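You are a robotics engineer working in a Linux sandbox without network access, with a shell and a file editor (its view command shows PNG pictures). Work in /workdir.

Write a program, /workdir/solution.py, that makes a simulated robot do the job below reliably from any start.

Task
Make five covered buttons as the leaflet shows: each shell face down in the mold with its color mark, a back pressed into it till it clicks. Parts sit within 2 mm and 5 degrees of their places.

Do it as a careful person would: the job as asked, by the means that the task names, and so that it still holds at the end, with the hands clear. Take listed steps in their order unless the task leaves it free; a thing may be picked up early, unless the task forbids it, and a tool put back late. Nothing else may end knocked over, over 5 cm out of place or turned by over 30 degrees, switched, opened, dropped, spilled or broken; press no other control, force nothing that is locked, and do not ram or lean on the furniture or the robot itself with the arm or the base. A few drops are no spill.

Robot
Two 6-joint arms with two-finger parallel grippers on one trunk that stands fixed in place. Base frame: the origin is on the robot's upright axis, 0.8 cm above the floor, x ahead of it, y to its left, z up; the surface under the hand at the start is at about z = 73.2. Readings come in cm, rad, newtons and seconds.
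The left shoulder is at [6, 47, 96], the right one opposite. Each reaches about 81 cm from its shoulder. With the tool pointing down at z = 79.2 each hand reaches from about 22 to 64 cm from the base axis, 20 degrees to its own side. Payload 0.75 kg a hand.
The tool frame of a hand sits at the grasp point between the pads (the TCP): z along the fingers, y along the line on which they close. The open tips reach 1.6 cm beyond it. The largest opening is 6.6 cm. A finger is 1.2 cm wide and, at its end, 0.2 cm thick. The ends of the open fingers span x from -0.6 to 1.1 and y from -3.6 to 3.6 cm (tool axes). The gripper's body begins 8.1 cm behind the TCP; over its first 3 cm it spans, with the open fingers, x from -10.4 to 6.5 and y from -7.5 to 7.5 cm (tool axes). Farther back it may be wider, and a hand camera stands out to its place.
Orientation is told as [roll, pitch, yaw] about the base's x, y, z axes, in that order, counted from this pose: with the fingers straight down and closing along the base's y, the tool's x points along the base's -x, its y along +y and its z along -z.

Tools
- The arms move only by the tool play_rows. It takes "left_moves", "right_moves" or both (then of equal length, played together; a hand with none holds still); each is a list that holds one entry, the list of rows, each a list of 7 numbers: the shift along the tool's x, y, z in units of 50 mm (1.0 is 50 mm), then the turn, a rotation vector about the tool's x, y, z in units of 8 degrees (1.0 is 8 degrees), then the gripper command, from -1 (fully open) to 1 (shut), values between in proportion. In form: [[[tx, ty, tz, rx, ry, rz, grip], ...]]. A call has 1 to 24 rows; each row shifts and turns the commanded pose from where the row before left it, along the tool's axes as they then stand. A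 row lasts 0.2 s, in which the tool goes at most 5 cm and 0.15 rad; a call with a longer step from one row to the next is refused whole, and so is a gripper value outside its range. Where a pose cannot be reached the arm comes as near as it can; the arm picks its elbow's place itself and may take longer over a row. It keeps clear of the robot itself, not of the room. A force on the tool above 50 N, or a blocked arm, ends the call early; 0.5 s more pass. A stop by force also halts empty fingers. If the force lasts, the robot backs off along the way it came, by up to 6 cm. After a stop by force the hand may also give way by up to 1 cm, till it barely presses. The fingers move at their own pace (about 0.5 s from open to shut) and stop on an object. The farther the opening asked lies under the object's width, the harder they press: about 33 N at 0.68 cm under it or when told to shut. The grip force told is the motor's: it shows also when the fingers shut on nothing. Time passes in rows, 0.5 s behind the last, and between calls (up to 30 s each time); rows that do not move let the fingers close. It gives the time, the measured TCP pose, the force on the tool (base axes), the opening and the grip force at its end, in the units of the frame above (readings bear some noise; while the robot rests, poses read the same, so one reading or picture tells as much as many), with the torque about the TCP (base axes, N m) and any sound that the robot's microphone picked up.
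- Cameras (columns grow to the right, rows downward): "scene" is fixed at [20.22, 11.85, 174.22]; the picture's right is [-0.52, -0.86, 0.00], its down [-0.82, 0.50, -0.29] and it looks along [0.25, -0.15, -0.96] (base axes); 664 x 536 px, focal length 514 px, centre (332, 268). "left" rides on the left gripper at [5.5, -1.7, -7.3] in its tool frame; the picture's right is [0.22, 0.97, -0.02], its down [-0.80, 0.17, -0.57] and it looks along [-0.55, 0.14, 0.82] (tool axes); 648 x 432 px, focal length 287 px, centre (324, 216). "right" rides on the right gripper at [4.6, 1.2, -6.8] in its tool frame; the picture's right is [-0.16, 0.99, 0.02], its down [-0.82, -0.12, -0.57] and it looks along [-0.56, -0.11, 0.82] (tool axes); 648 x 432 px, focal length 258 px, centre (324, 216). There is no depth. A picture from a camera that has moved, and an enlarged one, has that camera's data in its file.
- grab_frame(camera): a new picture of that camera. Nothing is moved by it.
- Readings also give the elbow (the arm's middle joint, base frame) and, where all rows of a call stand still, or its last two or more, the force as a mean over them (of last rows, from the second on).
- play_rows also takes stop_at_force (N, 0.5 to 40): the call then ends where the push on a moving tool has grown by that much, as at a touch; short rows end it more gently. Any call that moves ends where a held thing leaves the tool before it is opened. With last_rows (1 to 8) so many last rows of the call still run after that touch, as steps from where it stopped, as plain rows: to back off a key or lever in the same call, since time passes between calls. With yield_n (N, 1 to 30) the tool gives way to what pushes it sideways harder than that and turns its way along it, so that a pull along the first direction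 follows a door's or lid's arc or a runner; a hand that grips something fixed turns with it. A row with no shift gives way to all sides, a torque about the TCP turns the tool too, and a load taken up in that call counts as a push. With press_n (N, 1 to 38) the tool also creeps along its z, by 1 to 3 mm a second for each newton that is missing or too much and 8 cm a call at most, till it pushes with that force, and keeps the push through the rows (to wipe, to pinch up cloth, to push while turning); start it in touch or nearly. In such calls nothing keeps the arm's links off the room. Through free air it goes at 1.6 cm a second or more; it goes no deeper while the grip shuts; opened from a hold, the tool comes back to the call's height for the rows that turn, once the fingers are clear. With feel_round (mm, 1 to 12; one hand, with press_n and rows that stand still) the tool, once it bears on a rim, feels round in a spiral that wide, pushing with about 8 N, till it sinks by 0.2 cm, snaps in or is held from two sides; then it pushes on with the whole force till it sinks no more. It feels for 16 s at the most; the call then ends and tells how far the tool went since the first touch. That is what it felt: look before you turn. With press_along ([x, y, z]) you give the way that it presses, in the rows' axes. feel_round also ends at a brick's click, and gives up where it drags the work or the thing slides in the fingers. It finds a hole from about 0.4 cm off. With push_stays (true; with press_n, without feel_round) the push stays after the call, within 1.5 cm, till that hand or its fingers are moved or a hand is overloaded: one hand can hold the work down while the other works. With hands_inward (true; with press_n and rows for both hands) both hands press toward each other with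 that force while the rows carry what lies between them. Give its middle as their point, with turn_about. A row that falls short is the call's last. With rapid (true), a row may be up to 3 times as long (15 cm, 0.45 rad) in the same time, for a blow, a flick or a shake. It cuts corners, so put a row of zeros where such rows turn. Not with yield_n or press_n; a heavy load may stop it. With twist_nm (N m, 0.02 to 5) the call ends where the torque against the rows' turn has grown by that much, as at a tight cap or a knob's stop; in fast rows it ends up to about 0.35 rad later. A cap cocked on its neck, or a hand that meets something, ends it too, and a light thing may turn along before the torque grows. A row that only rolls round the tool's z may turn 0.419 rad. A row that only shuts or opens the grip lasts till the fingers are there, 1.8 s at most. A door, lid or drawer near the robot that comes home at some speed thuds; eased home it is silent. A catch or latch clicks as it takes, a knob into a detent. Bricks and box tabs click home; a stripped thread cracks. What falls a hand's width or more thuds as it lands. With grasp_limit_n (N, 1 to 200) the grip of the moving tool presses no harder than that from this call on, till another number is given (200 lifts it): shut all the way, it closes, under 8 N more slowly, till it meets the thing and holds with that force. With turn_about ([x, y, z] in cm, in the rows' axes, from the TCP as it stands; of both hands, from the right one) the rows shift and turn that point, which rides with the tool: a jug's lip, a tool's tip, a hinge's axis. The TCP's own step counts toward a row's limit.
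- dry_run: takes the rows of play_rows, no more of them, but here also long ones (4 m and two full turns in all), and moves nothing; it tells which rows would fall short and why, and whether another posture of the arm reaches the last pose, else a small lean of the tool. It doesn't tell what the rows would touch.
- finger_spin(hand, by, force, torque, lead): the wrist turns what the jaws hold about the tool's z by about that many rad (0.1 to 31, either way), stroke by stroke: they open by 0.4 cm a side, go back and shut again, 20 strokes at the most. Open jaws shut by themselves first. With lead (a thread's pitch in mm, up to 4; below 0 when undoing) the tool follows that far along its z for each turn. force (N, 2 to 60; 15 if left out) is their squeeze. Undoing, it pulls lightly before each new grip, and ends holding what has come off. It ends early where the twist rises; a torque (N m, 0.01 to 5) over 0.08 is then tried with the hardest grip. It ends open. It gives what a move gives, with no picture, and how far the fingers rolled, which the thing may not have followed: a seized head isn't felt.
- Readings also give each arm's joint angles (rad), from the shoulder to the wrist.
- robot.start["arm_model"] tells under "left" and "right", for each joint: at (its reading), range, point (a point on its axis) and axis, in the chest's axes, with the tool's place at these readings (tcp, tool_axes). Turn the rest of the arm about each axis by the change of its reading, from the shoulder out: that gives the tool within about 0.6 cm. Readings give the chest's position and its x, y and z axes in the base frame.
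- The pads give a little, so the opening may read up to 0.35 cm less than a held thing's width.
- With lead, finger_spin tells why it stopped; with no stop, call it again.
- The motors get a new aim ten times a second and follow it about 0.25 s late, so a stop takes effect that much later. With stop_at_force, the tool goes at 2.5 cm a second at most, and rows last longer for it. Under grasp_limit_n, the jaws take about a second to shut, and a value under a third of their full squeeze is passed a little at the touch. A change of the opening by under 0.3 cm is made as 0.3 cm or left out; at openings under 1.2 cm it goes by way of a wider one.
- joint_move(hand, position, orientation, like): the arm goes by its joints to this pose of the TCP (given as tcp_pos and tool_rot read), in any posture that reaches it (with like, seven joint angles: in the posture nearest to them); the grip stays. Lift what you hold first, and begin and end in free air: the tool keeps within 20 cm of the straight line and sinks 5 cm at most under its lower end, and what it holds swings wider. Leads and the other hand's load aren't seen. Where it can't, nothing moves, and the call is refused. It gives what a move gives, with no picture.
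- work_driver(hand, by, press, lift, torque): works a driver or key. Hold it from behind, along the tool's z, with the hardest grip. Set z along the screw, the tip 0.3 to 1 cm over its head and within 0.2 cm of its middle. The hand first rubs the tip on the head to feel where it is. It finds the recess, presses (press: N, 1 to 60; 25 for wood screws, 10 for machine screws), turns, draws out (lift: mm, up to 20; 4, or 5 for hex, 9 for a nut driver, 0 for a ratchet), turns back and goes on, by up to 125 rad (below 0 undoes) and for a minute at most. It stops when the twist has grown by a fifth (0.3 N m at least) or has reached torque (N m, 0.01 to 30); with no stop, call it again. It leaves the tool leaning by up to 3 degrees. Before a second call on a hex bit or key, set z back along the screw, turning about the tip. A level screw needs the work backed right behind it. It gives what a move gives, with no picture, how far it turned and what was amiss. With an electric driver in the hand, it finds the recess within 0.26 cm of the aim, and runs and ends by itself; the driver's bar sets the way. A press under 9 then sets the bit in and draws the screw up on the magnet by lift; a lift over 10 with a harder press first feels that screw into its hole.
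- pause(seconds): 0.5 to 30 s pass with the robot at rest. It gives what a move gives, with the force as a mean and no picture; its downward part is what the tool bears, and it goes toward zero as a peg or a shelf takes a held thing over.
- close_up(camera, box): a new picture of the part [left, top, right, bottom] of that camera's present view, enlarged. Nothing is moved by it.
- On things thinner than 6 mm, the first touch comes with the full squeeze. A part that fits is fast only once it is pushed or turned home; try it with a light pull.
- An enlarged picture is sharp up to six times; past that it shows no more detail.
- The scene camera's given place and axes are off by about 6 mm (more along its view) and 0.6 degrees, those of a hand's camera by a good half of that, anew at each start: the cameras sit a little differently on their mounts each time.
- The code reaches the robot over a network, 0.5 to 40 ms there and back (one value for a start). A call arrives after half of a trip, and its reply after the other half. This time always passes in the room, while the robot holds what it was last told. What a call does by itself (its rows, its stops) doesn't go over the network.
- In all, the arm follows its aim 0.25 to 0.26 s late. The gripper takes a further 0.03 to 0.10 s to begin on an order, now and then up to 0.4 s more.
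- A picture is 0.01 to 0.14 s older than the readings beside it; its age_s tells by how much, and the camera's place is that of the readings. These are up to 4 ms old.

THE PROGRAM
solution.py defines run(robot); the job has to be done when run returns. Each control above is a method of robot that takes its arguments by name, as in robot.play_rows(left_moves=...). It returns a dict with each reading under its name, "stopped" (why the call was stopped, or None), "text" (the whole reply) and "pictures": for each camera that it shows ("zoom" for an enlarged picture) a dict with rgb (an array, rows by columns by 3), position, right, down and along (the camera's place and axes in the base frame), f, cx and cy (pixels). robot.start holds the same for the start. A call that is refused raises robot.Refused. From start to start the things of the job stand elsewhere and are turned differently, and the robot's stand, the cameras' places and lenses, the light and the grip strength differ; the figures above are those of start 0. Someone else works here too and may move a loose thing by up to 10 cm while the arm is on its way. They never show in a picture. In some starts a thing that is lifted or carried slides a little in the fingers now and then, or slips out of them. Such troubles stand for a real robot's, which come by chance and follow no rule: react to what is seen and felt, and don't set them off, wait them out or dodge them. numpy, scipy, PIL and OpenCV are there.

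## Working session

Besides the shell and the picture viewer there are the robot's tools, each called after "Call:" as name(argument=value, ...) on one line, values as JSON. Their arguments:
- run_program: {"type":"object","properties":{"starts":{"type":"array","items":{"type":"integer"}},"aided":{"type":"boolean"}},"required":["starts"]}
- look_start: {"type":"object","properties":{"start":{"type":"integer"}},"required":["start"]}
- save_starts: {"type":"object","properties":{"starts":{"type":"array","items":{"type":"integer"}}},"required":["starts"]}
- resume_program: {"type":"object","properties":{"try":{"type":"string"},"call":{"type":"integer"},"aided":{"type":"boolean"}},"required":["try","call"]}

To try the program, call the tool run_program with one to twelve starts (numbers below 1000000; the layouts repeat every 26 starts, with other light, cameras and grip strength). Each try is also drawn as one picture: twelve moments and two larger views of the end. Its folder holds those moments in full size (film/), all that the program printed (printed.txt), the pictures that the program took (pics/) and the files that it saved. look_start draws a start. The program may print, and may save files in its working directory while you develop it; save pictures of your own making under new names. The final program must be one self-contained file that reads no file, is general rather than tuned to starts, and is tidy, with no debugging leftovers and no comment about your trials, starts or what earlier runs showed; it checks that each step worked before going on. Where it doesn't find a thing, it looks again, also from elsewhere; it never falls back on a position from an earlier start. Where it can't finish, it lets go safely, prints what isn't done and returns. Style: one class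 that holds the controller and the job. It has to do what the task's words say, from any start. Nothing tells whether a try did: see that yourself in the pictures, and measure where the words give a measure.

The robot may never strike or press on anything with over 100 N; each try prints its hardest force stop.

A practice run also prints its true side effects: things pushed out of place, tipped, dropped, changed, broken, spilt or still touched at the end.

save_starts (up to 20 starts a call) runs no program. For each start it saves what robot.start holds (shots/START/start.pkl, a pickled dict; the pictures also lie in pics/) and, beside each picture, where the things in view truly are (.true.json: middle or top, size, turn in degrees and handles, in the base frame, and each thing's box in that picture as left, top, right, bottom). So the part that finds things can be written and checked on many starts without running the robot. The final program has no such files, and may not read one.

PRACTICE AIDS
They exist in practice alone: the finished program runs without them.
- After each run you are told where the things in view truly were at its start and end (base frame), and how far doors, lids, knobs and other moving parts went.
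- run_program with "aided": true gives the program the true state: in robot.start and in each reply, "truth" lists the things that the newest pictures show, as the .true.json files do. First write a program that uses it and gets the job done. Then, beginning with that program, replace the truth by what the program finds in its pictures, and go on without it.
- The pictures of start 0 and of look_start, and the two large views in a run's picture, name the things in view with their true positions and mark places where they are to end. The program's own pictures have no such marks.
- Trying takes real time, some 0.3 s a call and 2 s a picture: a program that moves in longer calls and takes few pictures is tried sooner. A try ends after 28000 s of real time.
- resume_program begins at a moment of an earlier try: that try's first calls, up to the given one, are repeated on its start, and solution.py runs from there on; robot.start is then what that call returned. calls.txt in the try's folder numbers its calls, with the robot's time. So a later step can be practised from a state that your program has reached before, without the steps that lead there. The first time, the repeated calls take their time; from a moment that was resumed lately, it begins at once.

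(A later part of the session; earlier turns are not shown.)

View /tmp/m.png

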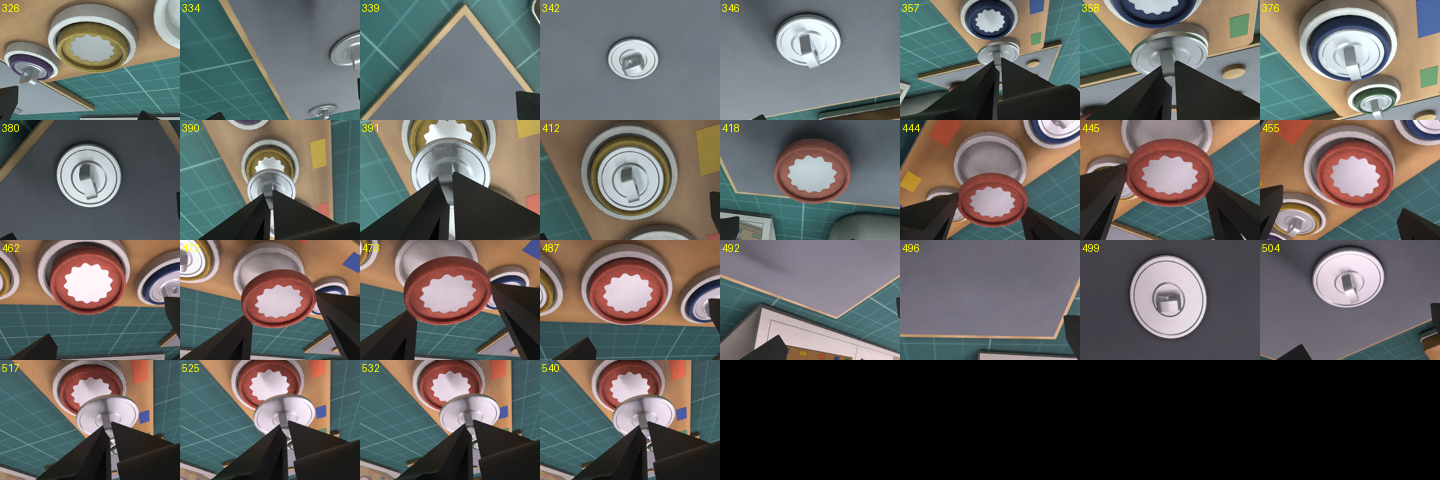

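```bash
cd /workdir && ls src dev && wc -l src/*.py && cat src/00_head.py src/01_const.py src/10_math.py src/12_shapes.py src/15_init.py
```

```text
dev:
base0.py
base1.py
build.sh
dv.py
ed.py
exp1.py
exp2.py
exp3.py
exp4.py
exp5.py
exp6.py
fing.py
fing2.py
full.py
geo.py
grid.py
kin.py
lab.py
lib.py
loc5.py
mont.py
peek.py
seg.sh
steps.py
stub.py
sum.py
survey.py
t1.py
t2.py
t3.py
t4.py
t5.py
t6.py
t_blk.py
t_blk2.py
t_blk3.py
t_cand.py
t_cand2.py
t_cand3.py
t_held.py
tail.py
u.py
v1.py
v2.py
v3.py
v4.py

src:
00_head.py
01_const.py
10_math.py
12_shapes.py
15_init.py
20_arm.py
30_mat.py
40_fit.py
45_search.py
50_plan.py
60_job.py
90_run.py
   15 src/00_head.py
   32 src/01_const.py
   94 src/10_math.py
   80 src/12_shapes.py
    7 src/15_init.py
  225 src/20_arm.py
  153 src/30_mat.py
  146 src/40_fit.py
  229 src/45_search.py
  136 src/50_plan.py
  323 src/60_job.py
    6 src/90_run.py
 1446 total
"""Makes five covered buttons: shells into their molds, backs pressed into the shells.

Lengths are in cm and poses are 4 x 4 matrices. The world frame is the ruled cutting mat: z = 0 on
the mat, x and y along its lines. Every hand picture is registered to these lines, which keeps both
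arms calibrated. The "hand" frame has the tool's axes and lies between the very tips of the fingers.
"""
from collections import Counter
from itertools import combinations, product
from types import SimpleNamespace as Record

import cv2
import numpy as np
from scipy import ndimage
from scipy.spatial.transform import Rotation

# The mat
CELL, MAT_HEIGHT = 2.54, 74.0

# The robot
JOINTS = [0, 1, 3, 4, 5, 6]                 # the third of the seven readings is a fixed joint
FINE_JOINTS = [1, 3, 4]                     # shoulder and wrist make the last millimetres
LAG_RISING = np.array([.003, .007, .006, .003, .006, .005])         # command minus angle, by friction
LAG_FALLING = np.array([-.003, -.023, -.005, -.003, -.008, -.005])
STIFFNESS = np.array([270, 270, 270, 70, 70, 70]) * 100.0           # N cm / rad
OPEN, TIP_BEYOND_TCP = 6.6, 1.6
TRUNK_FRONT = 18                            # a wrist stays ahead of this
DOWN = np.diag([-1.0, 1, -1, 1])
UP = np.array([0, 0, 1.0])

# The things at scale 1. Each has its origin in the middle of its rim's top; a back's x runs along its shank.
SHELL_RADIUS = {"small": 1.45, "medium": 1.9, "large": 2.4}
MOLDS = [("small", 11.2), ("medium", 6.2), ("large", 0.0), ("medium", -6.2), ("small", -11.2)]
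MOLD_TOP, MOLD_DEPTH, MOLD_WALL, SHELL_HEIGHT, SHELL_DEPTH, DISC_HEIGHT = 2.9, 0.7, 0.456, 1.1, 0.35, 0.3
SHANK = np.array([1.3, 0.5, 1.0])
MARK = np.array([-4.15, 0, -0.7])           # a colour mark, from its mold
BLOCK_MIDDLE, BLOCK_HALF = np.array([-0.9, 0, -0.7]), np.array([4.5, 14.05])

# Working
CLEAR_HEIGHT = 6.6                          # the fingertips cross the table this high
PACE = 3.5                                  # cm a row
TOUCH, HARDEST_PRESS = 10, 37               # N
PARK = (26, 35)
TRAY = (-3, 26)                             # ahead of and beside the block: where parts are looked for first
VIEWPOINTS = [(11, 27, 0), (2, 31, -80), (-4, 22, 0), (-4, 4, -30), (8, 5, -70), (3, 35, 70), (-15, 15, -20),
              (19, 30, 0)]                  # and where else, with the camera's yaw
DETOUR, END_GRIP, ASKEW = 4, 25, 40         # planning costs: a stop on the mat, a shank held by its ends, or not in line
SURE = 0.5                                  # the share of its edges by which a part is known


class Mishap(Exception):
    """A step did not work out."""


def norm(v):
    return np.linalg.norm(v, axis=-1)


def unit(v):
    return v / (norm(v)[..., None] + 1e-12)


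def pose(shift=(0, 0, 0), turn=(0, 0, 0)):
    """The pose with this position and rotation vector."""
    T = np.eye(4)
    T[:3, :3], T[:3, 3] = cv2.Rodrigues(np.array(turn, float))[0], shift
    return T


def turn_of(T):
    return Rotation.from_matrix(T[:3, :3]).as_rotvec()


def spin(angle):
    return pose(turn=(0, 0, angle))


def inverse(T):
    return np.linalg.inv(T)


def apply(T, points):
    return np.asarray(points) @ T[:3, :3].T + T[:3, 3]


def nudged(T, step):
    """T shifted by step[:3] and turned about its own origin by step[3:], both in the outer axes."""
    moved = pose(turn=step[3:]) @ T
    moved[:3, 3] = T[:3, 3] + step[:3]
    return moved


def gap(A, B):
    """The step that nudges A into B."""
    return np.r_[B[:3, 3] - A[:3, 3], turn_of(B[:3, :3] @ A[:3, :3].T)]


def apart(A, B):
    """The level distance between two poses."""
    return norm(A[:2, 3] - B[:2, 3])


def best_of(scored):
    return max(scored, key=lambda entry: entry[1])


def raised(T, height):
    return pose(UP * height) @ T


def drawn_back(hand, length):
    """The hand drawn up between the planes of its fingers."""
    return pose(length * unit(UP - hand[2, 1] * hand[:3, 1])) @ hand


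def tilt_of(T):
    return np.arccos(np.clip(T[2, 2], -1, 1))


def yaw_of(T):
    return np.arctan2(T[1, 0], T[0, 0])


def angle_about(axis, a, b):
    return np.arctan2((np.cross(a, b) * axis).sum(axis=-1), (a * b).sum(axis=-1))


def project(view, points):
    local = apply(inverse(view.pose), points)
    return view.centre + view.f * local[..., :2] / np.maximum(local[..., 2:], 0.1)


def along_sight(view, T, height):
    """An upright pose at this height that is seen in the same place as T."""
    eye = view.pose[:3, 3]
    return pose(eye + (T[:3, 3] - eye) * (height - eye[2]) / (T[2, 3] - eye[2]))


def robust_step(jacobian, residual, weight, width, damping=1e-6):
    """One Gauss-Newton step that disregards residuals far beyond the width."""
    weighted = jacobian.T * (weight / (1 + (residual / width) ** 2) ** 2)
    return -np.linalg.solve(weighted @ jacobian + damping * np.eye(len(weighted)), weighted @ residual)


# A shape is an array of edge samples, each a point, the edge's direction and a face that shows the edge.

def ring(radius, height, outward=0):
    angle = np.linspace(0, 2 * np.pi, 48, endpoint=False)
    radial = np.stack([np.cos(angle), np.sin(angle), 0 * angle], axis=1)
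    return np.stack([radius * radial + height * UP, np.cross(UP, radial), outward * radial + UP * (not outward)], axis=1)


def line(a, b, face, count=8):
    points = np.linspace(a, b, count + 2)[1:-1]
    return np.stack(np.broadcast_arrays(points, unit(np.subtract(b, a)), face), axis=1)


def placed(shape, T=np.eye(4), scale=1.0):
    shape = shape @ T[:3, :3].T
    shape[:, 0] = shape[:, 0] * scale + T[:3, 3]
    return shape


def mold_outside(radius):
    return np.vstack([ring(radius + MOLD_WALL, -0.03), ring(radius + MOLD_WALL, -0.63, 1)])


def mold_inside(radius):
    return np.vstack([ring(radius + 0.178, 0), ring(radius + 0.058, -0.12), ring(radius + 0.045, -MOLD_DEPTH, -1)])


def shell_rings(radius):
    return np.vstack([ring(radius, -0.07), ring(radius - 0.16, 0), ring(radius - 0.26, -0.1),
                      ring(radius - 0.26, -SHELL_DEPTH, -1)])


def back_rings(radius):
    return np.vstack([ring(radius, -0.05), ring(radius - 0.05, 0), ring(radius - 0.205, 0), ring(0.8, 0),
                      ring(radius, -0.215, 1)])


def pleats_shape(radius):
    """The wavy edge of the cloth that is tucked into a shell."""
    angle = (np.arange(26)[:, None] + [-0.2, -0.07, 0.07, 0.2]).reshape(-1, 1) * np.pi / 13
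    radial = np.hstack([np.cos(angle), np.sin(angle), 0 * angle])
    share = 0.62 + 0.04 * np.sin(13 * angle)
    run = unit(share * np.cross(UP, radial) + 0.52 * np.cos(13 * angle) * radial)
    past_wall = unit((radius * (1 - share) - 0.2) * UP - SHELL_DEPTH * radial)
    return np.stack([radius * share * radial - SHELL_DEPTH * UP, run, past_wall], axis=1)


def shank_shape():
    x, y, z = SHANK * (0.5, 0.5, 1)
    edges = []
    for a, b in product((-1, 1), repeat=2):
        edges += [line((a * x, b * y, 0), (a * x, b * y, z - 0.2), face) for face in ((a, 0, 0), (0, b, 0))]
        edges += [line((0, b * y, z), (a * (x - 0.2), b * y, z), UP), line((0, b * y, 0), (a * x, b * y, 0), (0, b, 0), 4)]
    return np.vstack(edges)


def finger_corners(side, width, length):
    """A fingertip's corners, indexed by tip or root, inner or outer face, far or camera's side."""
    tip = np.array([[(x, side * (width / 2 + y), 0) for x in (-0.5, 0.5)] for y in (0, 0.14)])
    taper = np.array([[(x, side * y, -1) for x in (-0.37, 0.19)] for y in (0.1, 0.44)])
    return np.stack([tip, tip + length * taper])


def fingers_shape(width):
    edges = []
    for side in (-1, 1):
        tip, root = finger_corners(side, width, 1.2)
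        edges += [line(a, b, -UP) for a, b in ((tip[0, 0], tip[0, 1]), (tip[0, 0], root[0, 0]), (tip[1, 1], root[1, 1]))]
    return np.vstack(edges)


SPINS = np.array([spin(k * np.pi / 12) for k in range(24)])
LEANS = [np.eye(4)] + [pose(turn=(tilt * np.cos(way), tilt * np.sin(way), 0))
                       for tilt, count in ((0.3, 6), (0.55, 12), (0.75, 14), (0.93, 16))
                       for way in np.arange(count) * 2 * np.pi / count]


class ButtonMaker:
    def __init__(self, robot):
        self.robot, self.reading, self.clicked = robot, robot.start, False
        self.random, self.scale = np.random.default_rng(0), 1.0
        self.base, self.arms, self.block, self.home = None, [], None, None
        self.molds = [Record(size=size, along=along, mark=None, shell=None, back=None) for size, along in MOLDS]
        self.mishaps = 0
        self.loose, self.bad_spots, self.disturbed, self.last_seen = [], [], False, None
```

```bash
cd /workdir && cat src/20_arm.py src/30_mat.py
```

```text
    # ------------------------------------------------------------------ arms

    def make_arm(self, name):
        start = self.robot.start
        model, chest = start["arm_model"][name], np.array(start["chest position"])
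        arm = Record(name=name, side=1 if name == "left" else -1, opening=OPEN, load=None, parked=False, sag=0,
                     zero=np.array(model["at"])[JOINTS], limits=np.array(model["range"])[JOINTS],
                     points=np.array(model["point"])[JOINTS] + chest, axes=unit(np.array(model["axis"])[JOINTS]),
                     tool=pose(model["tcp"] + chest, turn_of(np.array(model["tool_axes"]).T)))
        view = self.as_view(start["pictures"][name])
        arm.mount, arm.half_view = inverse(arm.tool) @ view.pose, np.arctan(view.centre[1] / view.f)
        arm.eye = pose((0, 0, -TIP_BEYOND_TCP)) @ arm.mount
        # What the readings miss: joint offsets, a shift of the stand, a shift and turn of the camera.
        arm.error = np.zeros(15)
        arm.doubt = np.diag([.04, .02, .02, .07, .05, .05] + [3, 3, 1.2] + [.3] * 3 + [.008] * 3) ** 2
        arm.seen_at = arm.zero
        self.adopt_reading(arm)
        return arm

    def other(self, arm):
        return self.arms[arm is self.arms[0]]

    @staticmethod
    def forward(arm, q):
        """The tool's pose as the robot reckons it, and its Jacobian."""
        T, axes, points = np.eye(4), np.empty((6, 3)), np.empty((6, 3))
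        for i in range(6):
            axes[i], points[i] = T[:3, :3] @ arm.axes[i], apply(T, arm.points[i])
            T = T @ pose(turn=arm.axes[i] * (q[i] - arm.zero[i]))
            T[:3, 3] = points[i] - T[:3, :3] @ arm.points[i]
        T = T @ arm.tool
        return T, np.vstack([np.cross(axes, T[:3, 3] - points).T, axes.T])

    def true_forward(self, arm, q):
        """The hand's calibrated pose on the mat, and its Jacobian."""
        tool, J = self.forward(arm, q + arm.error[:6])
        tool = pose(arm.error[6:9]) @ self.base @ tool
        hand = tool @ nudged(arm.mount, arm.error[9:]) @ inverse(arm.eye)
        shifts, turns = self.base[:3, :3] @ J[:3], self.base[:3, :3] @ J[3:]
        return hand, np.vstack([shifts + np.cross(turns.T, hand[:3, 3] - tool[:3, 3]).T, turns])

    @staticmethod
    def solve(forward, arm, goal, q):
        """Joint angles near q for the goal, and by how much they miss it."""
        scale = np.array([1, 1, 1, 20, 20, 20.0])
        for _ in range(25):
            T, J = forward(arm, q)
            miss, J = gap(T, goal) * scale, J * scale[:, None]
            if norm(miss) < 1e-3:
                break
            step = np.linalg.solve(J.T @ J + (0.01 + norm(miss)) * np.eye(6), J.T @ miss)
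            q = q + step / max(1, np.abs(step).max() / 0.4)
        return q, norm(miss)

    def read_tool(self, arm):
        turn = Rotation.from_euler("xyz", self.reading[arm.name + "_tool_rot"]).as_rotvec()
        return pose(self.reading[arm.name + "_tcp_pos"], turn) @ DOWN

    def joints(self, arm, tool=None):
        """The joint angles, refined by the finer reading of the tool's pose."""
        rough = np.array(self.reading[arm.name + "_joint angles"])[JOINTS]
        return self.solve(self.forward, arm, self.read_tool(arm) if tool is None else tool, rough)[0]

    def hand(self, arm):
        return self.true_forward(arm, self.joints(arm))[0]

    def width(self, arm):
        return self.reading[arm.name + "_gripper_width"]

    def pressure(self, arm):
        return self.reading[arm.name + "_contact_force"][2]

    def adopt_reading(self, arm):
        arm.sent, arm.aim = self.read_tool(arm), self.joints(arm)

    @staticmethod
    def angles(arm, tools):
        """The angles between the links, with the elbow up, for any array of tool poses."""
        upper, fore, hand = norm(np.diff(np.vstack([arm.points[[1, 2, 4]], arm.tool[:3, 3]]), axis=0))
        closing, pointing, tcp = np.moveaxis(tools[..., :3, 1:], -1, 0)
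        out = tcp - hand * pointing - arm.points[1]
        span, bearing = norm(out), np.arctan2(out[..., 1], out[..., 0])
        slope = np.arcsin(out[..., 2] / span)
        rise, fall = (np.arccos(np.clip((a * a + span * span - b * b) / (2 * a * span), -1, 1))
                      for a, b in ((upper, fore), (fore, upper)))
        ahead = unit(out * (1, 1, 0))
        forearm = ahead * np.cos(slope - fall)[..., None] + UP * np.sin(slope - fall)[..., None]
        hinge = unit(np.cross(forearm, pointing))
        return np.stack([-arm.side * bearing, -slope - rise, rise + fall,
                         -arm.side * angle_about(forearm, np.cross(UP, ahead), hinge),
                         angle_about(hinge, forearm, pointing),
                         -arm.side * angle_about(pointing, hinge, closing)], axis=-1)

    @staticmethod
    def room(arm, q):
        return np.minimum(q - arm.limits[:, 0], arm.limits[:, 1] - q).min(axis=-1)

    def postures(self, arm, hands):
        """Joint angles for any array of hand poses, and by how much they stay within their ranges."""
        tools = inverse(pose(arm.error[6:9]) @ self.base) @ hands @ arm.eye @ inverse(nudged(arm.mount, arm.error[9:]))
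        angles = self.angles(arm, tools) - arm.error[:6]
        q = angles + arm.zero - self.angles(arm, arm.tool)
        return q, np.minimum.reduce([self.room(arm, q), angles[..., 2] - 0.2, q[..., 4] - 0.25])

    def play(self, arm, aims, rest=1):
        """Sends the arm through these commanded joint angles, a row each. False if it was stopped."""
        way = [arm.aim]
        for aim in list(aims) + [aims[-1]] * rest:
            step = gap(self.forward(arm, way[-1])[0], self.forward(arm, aim)[0])
            way.extend(np.linspace(way[-1], aim, int(max(norm(step[:3]) / 4.7, norm(step[3:]) / 0.141)) + 2)[1:])
        for first in range(1, len(way), 24):
            rows = []
            for arm.aim in way[first:first + 24]:
                tool = self.forward(arm, arm.aim)[0]
                step, arm.sent = inverse(arm.sent) @ tool, tool
                row = np.r_[step[:3, 3] / 5, turn_of(step) / np.radians(8), 1 - 2 * arm.opening / OPEN]
                rows.append(np.round(row, 7).tolist())
            self.reading = self.robot.play_rows(**{arm.name + "_moves": [rows]})
            self.clicked |= any(sound in self.reading["text"].partition("heard")[2] for sound in ("snap", "click"))
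            if self.reading["stopped"]:
                self.adopt_reading(arm)
                return False
            if "out of reach" in self.reading["text"]:
                self.renew_command(arm)
                return False
        return True

    def renew_command(self, arm):
        """Commands a known pose, a little above the hand, after rows have fallen short."""
        try:
            tool = raised(self.read_tool(arm), 1)
            self.reading = self.robot.joint_move(hand=arm.name, position=tool[:3, 3].tolist(),
                                                 orientation=list(self.reading[arm.name + "_tool_rot"]),
                                                 like=list(self.reading[arm.name + "_joint angles"]))
            arm.sent, arm.aim = tool, self.joints(arm, tool)
        except self.robot.Refused:
            self.adopt_reading(arm)

    def glide(self, arm, aim, pace, rest=1):
        """Takes the command along a straight line to the aim, by pace cm a row at most."""
        begin, end = arm.sent[:3, 3], self.forward(arm, aim)[0][:3, 3]
        count = int(norm(end - begin) / pace) + 1
        while True:
            shares = np.linspace(0, 1, count + 1)[:, None]
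            seeds = arm.aim + shares * (aim - arm.aim)
            tools = [self.forward(arm, q)[0] for q in seeds]
            widest = max(norm(gap(a, b)[3:]) for a, b in zip(tools, tools[1:]))
            if widest < 0.14:
                break
            count = int(count * widest / 0.14) + 1
        for tool, share in zip(tools, shares):
            tool[:3, 3] = begin + share * (end - begin)
        way = [self.solve(self.forward, arm, tool, q) + (q,) for tool, q in zip(tools[1:-1], seeds[1:-1])]
        straight = all(miss < 0.05 and self.room(arm, exact) > 0 for exact, miss, _ in way)
        return self.play(arm, [exact if straight else q for exact, _, q in way] + [aim], rest)

    def level_way(self, arm, begin, end):
        """Joint angles, a row each, for a straight way on which the hand turns about the vertical; or None."""
        turn = yaw_of(end @ inverse(begin))
        lean = gap(spin(turn) @ begin, end)[3:]
        shift = end[:3, 3] - begin[:3, 3]
        for turn in (turn, turn - np.copysign(2 * np.pi, turn)):
            count = int(max(norm(shift) / PACE, (abs(turn) + norm(lean)) / 0.11)) + 1
            hands = [pose(begin[:3, 3] + share * shift) @ spin((share - 1) * turn) @ pose(turn=(share - 1) * lean)
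                     @ pose(turn=turn_of(end)) for share in np.linspace(0, 1, count + 1)]
            q, room = self.postures(arm, np.array(hands))
            if room[1:].min() > -0.03 and np.abs(np.diff(q, axis=0)).max() < 0.5:
                return q[1:]
        return None

    def lead(self, arm):
        """How far the command lies below the hand, as an angle of the shoulder."""
        q = self.joints(arm)
        lifts = self.forward(arm, q)[1][2]
        return lifts @ (arm.aim - q) / lifts[1]

    def note_sag(self, arm, before):
        """Learns from a move up or down how far the shoulder sags."""
        shift = gap(before, self.hand(arm))
        if abs(shift[2]) > max(0.1, 0.7 * norm(shift[:2])):
            usual = LAG_RISING[1] if shift[2] < 0 else LAG_FALLING[1] - .004
            arm.sag = np.clip(self.lead(arm) - usual, -.025, min(arm.sag + .004, .005))

    def move(self, arm, hand, rest=1):
        """Moves the hand to a pose, leading each joint by its friction."""
        goal, room = self.postures(arm, hand)
        if room < -0.12:
            raise Mishap(f"the {arm.name} arm cannot reach that far")
        goal, q, before = self.solve(self.true_forward, arm, hand, goal)[0], self.joints(arm), self.hand(arm)
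        aim = goal + np.clip(arm.aim - q + 4 * (goal - q), LAG_FALLING, LAG_RISING)
        aim[1] += arm.sag
        way = self.level_way(arm, before, hand)
        if way is None or len(way) < 3:
            arrived = self.glide(arm, aim, PACE, rest)
        else:
            arrived = self.play(arm, way + np.linspace(arm.aim - q, aim - way[-1], len(way) + 1)[1:], rest)
        if not arrived:
            raise Mishap(f"the {arm.name} arm did not get there: {self.reading['stopped'] or 'out of reach'}")
        self.note_sag(arm, before)

    def settle(self, arm, hand, sideways, vertical, tries=10):
        """Brings the fingertips the last millimetres to a pose, asking less with each try. False if it fails."""
        for count in range(tries + 1):
            now, J = self.true_forward(arm, self.joints(arm))
            miss = hand[:3, 3] - now[:3, 3]
            near = max(norm(miss[:2]) / sideways, abs(miss[2]) / vertical) < 1 + count / 8
            if near or count == tries or miss[2] < 0 and self.pressure(arm) > TOUCH:
                return near
            step = np.zeros(6)
            step[FINE_JOINTS] = 0.8 * np.linalg.solve(J[:3, FINE_JOINTS], miss)
            lead = self.lead(arm) - arm.sag
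            if abs(step[1] * J[2, 1]) < vertical / 2:
                step[1] = 0
            elif step[1] > 0:
                step[1] += max(0, LAG_RISING[1] - .003 - lead)
            else:
                step[1] += min(-.002, LAG_FALLING[1] - lead)
            if not self.glide(arm, arm.aim + step, 0.6, rest=0):
                return False
            self.note_sag(arm, now)

    def grip(self, arm, opening, rows=2):
        arm.opening = float(np.clip(opening, 0, OPEN))
        return self.play(arm, [arm.aim], rows - 1)

    # ------------------------------------------------------------------ cameras and the mat

    @staticmethod
    def as_view(picture):
        axes = np.stack([picture["right"], picture["down"], picture["along"]], axis=1)
        return Record(rgb=np.asarray(picture["rgb"]), pose=pose(picture["position"], turn_of(axes)),
                      f=picture["f"], centre=np.array([picture["cx"], picture["cy"]]) - 0.5,
                      hidden=None, slopes=None, fields={})

    @staticmethod
    def mat_lines(view):
        """Points on light, straight lines on green: their rays, line planes and weights."""
        red, green, blue = cv2.split(cv2.GaussianBlur(view.rgb.astype(np.float32), (0, 0), 2))
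        mat = (green > 1.1 * red + 2) & (green > 0.8 * blue) & (green > 30)
        mat = cv2.erode(mat.astype(np.uint8), np.ones((5, 5)), borderValue=0) > 0
        light = np.log(view.rgb.mean(axis=2, dtype=np.float32) + 15)
        gx, gy, xx, xy, yy = (ndimage.gaussian_filter(light, 1.4, order=order)[mat]
                              for order in ((0, 1), (1, 0), (0, 2), (1, 1), (2, 0)))
        spread = np.hypot((xx - yy) / 2, xy)
        bold = spread - (xx + yy) / 2
        across = np.exp(0.5j * np.arctan2(-2 * xy, yy - xx))
        offset = (gx * across.real + gy * across.imag) / np.maximum(bold, 1e-9)
        ridge = (bold > 0.006) & (np.abs(2 * spread - bold) < 0.4 * bold) & (np.abs(offset) < 0.65)
        mat[mat] = ridge
        piece = ndimage.label(mat, np.ones((3, 3)))[0][mat] - 1
        length = np.bincount(piece)[piece]

        def piece_mean(z):
            return (np.bincount(piece, z.real) + 1j * np.bincount(piece, z.imag))[piece] / length

        rows, columns = np.nonzero(mat)
        spot = columns - view.centre[0] + 1j * (rows - view.centre[1]) + (offset * across)[ridge]
        arm = spot - piece_mean(spot)
        along = piece_mean(arm ** 2)
        rays = np.stack([spot.real, spot.imag, np.full(len(spot), view.f)], axis=1) / view.f
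        angle = np.angle(along) / 2
        planes = unit(np.cross(rays, np.stack([np.cos(angle), np.sin(angle), 0 * angle], axis=1)))
        keep = (length >= 8) & (piece_mean(arm * arm.conj()).real - np.abs(along) < 0.3)
        keep &= unit(rays) @ view.pose[2, :3] < -0.2
        return rays[keep], planes[keep], np.minimum(length[keep], 40) / 40

    def register(self, view, lines, turn_doubt, height_doubt):
        """The camera's pose by the mat's lines, starting from view.pose; None if they do not tell it."""
        rays, planes, weight = lines
        if len(rays) < 200:
            return None
        T = view.pose
        for width in np.geomspace(max(2 * turn_doubt, 0.02), 0.01, 7):
            normals = planes @ T[:3, :3].T
            axis = (np.abs(normals[:, 0]) < np.abs(normals[:, 1])).astype(int)
            run = np.eye(3)[1 - axis]
            slant = (normals * run).sum(axis=1)
            if turn_doubt > 0.012:
                T = nudged(T, np.r_[0, 0, 0, robust_step(np.cross(normals, run), slant, weight, width)])
        rays, axis, weight = (values[np.abs(slant) < 0.06] for values in (rays, axis, weight))
        if np.bincount(axis, minlength=2).min() < 60:
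            return None
        across = np.eye(3)[axis]
        sight = rays @ T[:3, :3].T
        slope = (sight * across).sum(axis=1) / -sight[:, 2]
        heights = T[2, 3] + np.linspace(-1, 1, 301) * min(0.3 + 3 * height_doubt, 0.25 * T[2, 3])
        beats = np.stack([np.exp(2j * np.pi / CELL * np.outer(heights, slope[axis == a][::3])).sum(axis=1)
                          for a in (0, 1)], axis=1)
        best = np.abs(beats).sum(axis=1).argmax()
        phase = -np.angle(beats[best]) / (2 * np.pi) * CELL
        T = pose(np.r_[(phase - T[:2, 3] + CELL / 2) % CELL - CELL / 2, heights[best] - T[2, 3]]) @ T
        for width in (3, 2, 2, 1, 0.6, 0.6):
            sight = rays @ T[:3, :3].T
            outward, foot = (sight * across).sum(axis=1), T[axis, 3]
            number = np.round((foot - outward / sight[:, 2] * T[2, 3]) / CELL)
            normals = across * T[2, 3] + np.outer(number * CELL - foot, UP)
            pixels = view.f / norm((normals @ T[:3, :3])[:, :2])
            miss = (normals * sight).sum(axis=1) * pixels
            J = np.hstack([np.outer(outward, UP) - across * sight[:, 2:], np.cross(sight, normals)])
            T = nudged(T, robust_step(J * pixels[:, None], miss, weight, width))
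        good = np.abs(miss) < 0.7
        if good.mean() < 0.6 or min(len(set(number[good & (axis == a)])) for a in (0, 1)) < 3:
            return None
        return T

    def find_mat(self):
        """The pose of the robot's base on the mat, from whichever camera sees enough of its lines."""
        for name in ("scene", "left", "right"):
            view = self.as_view(self.robot.start["pictures"][name])
            told, lines = view.pose, self.mat_lines(view)
            normals = lines[1] @ told[:3, :3].T
            yaw = np.angle(np.sum(lines[2] * np.exp(4j * np.arctan2(normals[:, 1], normals[:, 0])))) / 4
            for turn, turn_doubt in product((0, .01, -.01, .02, -.02), (0.01 if name == "scene" else 0.08,)):
                view.pose = raised(spin(turn - yaw) @ told, -MAT_HEIGHT)
                found = self.register(view, lines, turn_doubt, 1.3)
                if found is not None:
                    base = spin(yaw_of(found @ inverse(told)))
                    return pose(np.r_[(found - base @ told)[:2, 3], -MAT_HEIGHT]) @ base
        raise Mishap("the cutting mat is not in view")

    def calibrate(self, arm, view):
        """Registers a hand picture to the mat and updates the arm's error from it (Kalman filter)."""
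        q = self.joints(arm, view.pose @ inverse(arm.mount))
        travel = min(norm(q - arm.seen_at), 1.0) + 0.01
        doubt = arm.doubt + travel * np.diag([.002] * 6 + [.06] * 3 + [0] * 6) ** 2
        before = arm.error

        def camera(error):
            arm.error = error
            return self.true_forward(arm, q)[0] @ arm.eye

        def linearised(error):
            others = [camera(error + 1e-4 * e) for e in np.eye(15)]
            T = camera(error)
            return T, np.array([gap(T, other) for other in others]).T / 1e-4

        view.pose, H = linearised(before)
        noise = np.diag([.01] * 3 + [.0006] * 3) ** 2
        spread = np.sqrt(np.diag(H @ doubt @ H.T + noise))
        found = self.register(view, self.mat_lines(view), spread[3:].max(), spread[2])
        view.sure = found is not None and bool(np.all(np.abs(gap(view.pose, found)) < 5 * spread + ([.1] * 3 + [.004] * 3)))
        if view.sure:
            for _ in range(3):
                T, H = linearised(arm.error)
                gain = doubt @ H.T @ inverse(H @ doubt @ H.T + noise)
                arm.error = before + gain @ (gap(T, found) + H @ (arm.error - before))
            arm.doubt, arm.seen_at, view.pose = doubt - gain @ H @ doubt, q, found

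    def look(self, arm):
        """A picture from the hand's camera, with its true pose."""
        view = self.as_view(self.robot.grab_frame(camera=arm.name)["pictures"][arm.name])
        self.calibrate(arm, view)
        self.mask_fingers(arm, view)
        return view

    def zoom(self, arm, wide, centre, radius):
        """An enlarged picture of a ball about the centre; the arm still stands as for the wide picture."""
        size = np.array(wide.rgb.shape[1::-1])
        outline = project(wide, centre + radius * unit(np.array(list(product((-1.0, 0, 1), repeat=3)))))
        span = np.round(size * np.clip((np.ptp(outline, axis=0) / size).max(), 1 / 6, 0.8)).astype(int)
        corner = np.clip(project(wide, centre) - span / 2, 0, size - span).astype(int)
        reply = self.robot.close_up(camera=arm.name, box=np.r_[corner, corner + span].tolist())
        view = self.as_view(reply["pictures"]["zoom"])
        view.pose = self.true_forward(arm, self.joints(arm, view.pose @ inverse(arm.mount)))[0] @ arm.eye
        self.mask_fingers(arm, view)
        return view

    @staticmethod
    def top_view(view, size=700, grain=0.1):
        """The picture as a camera in the same place would take it that looks straight down."""
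        top = Record(pose=pose(view.pose[:3, 3]) @ DOWN, f=view.pose[2, 3] / grain, centre=0, fields={})
        top.centre = size / 2 - project(top, apply(view.pose, 15 * UP) * (1, 1, 0))
        lens, old_lens = (np.array([[v.f, 0, v.centre[0]], [0, v.f, v.centre[1]], [0, 0, 1]]) for v in (top, view))
        warp = lens @ top.pose[:3, :3].T @ view.pose[:3, :3] @ inverse(old_lens)
        top.rgb = cv2.warpPerspective(view.rgb, warp, (size, size), flags=cv2.INTER_CUBIC, borderMode=cv2.BORDER_REPLICATE)
        top.seen = cv2.warpPerspective(1 - view.hidden, warp, (size, size)).astype(np.float32)
        return top
```

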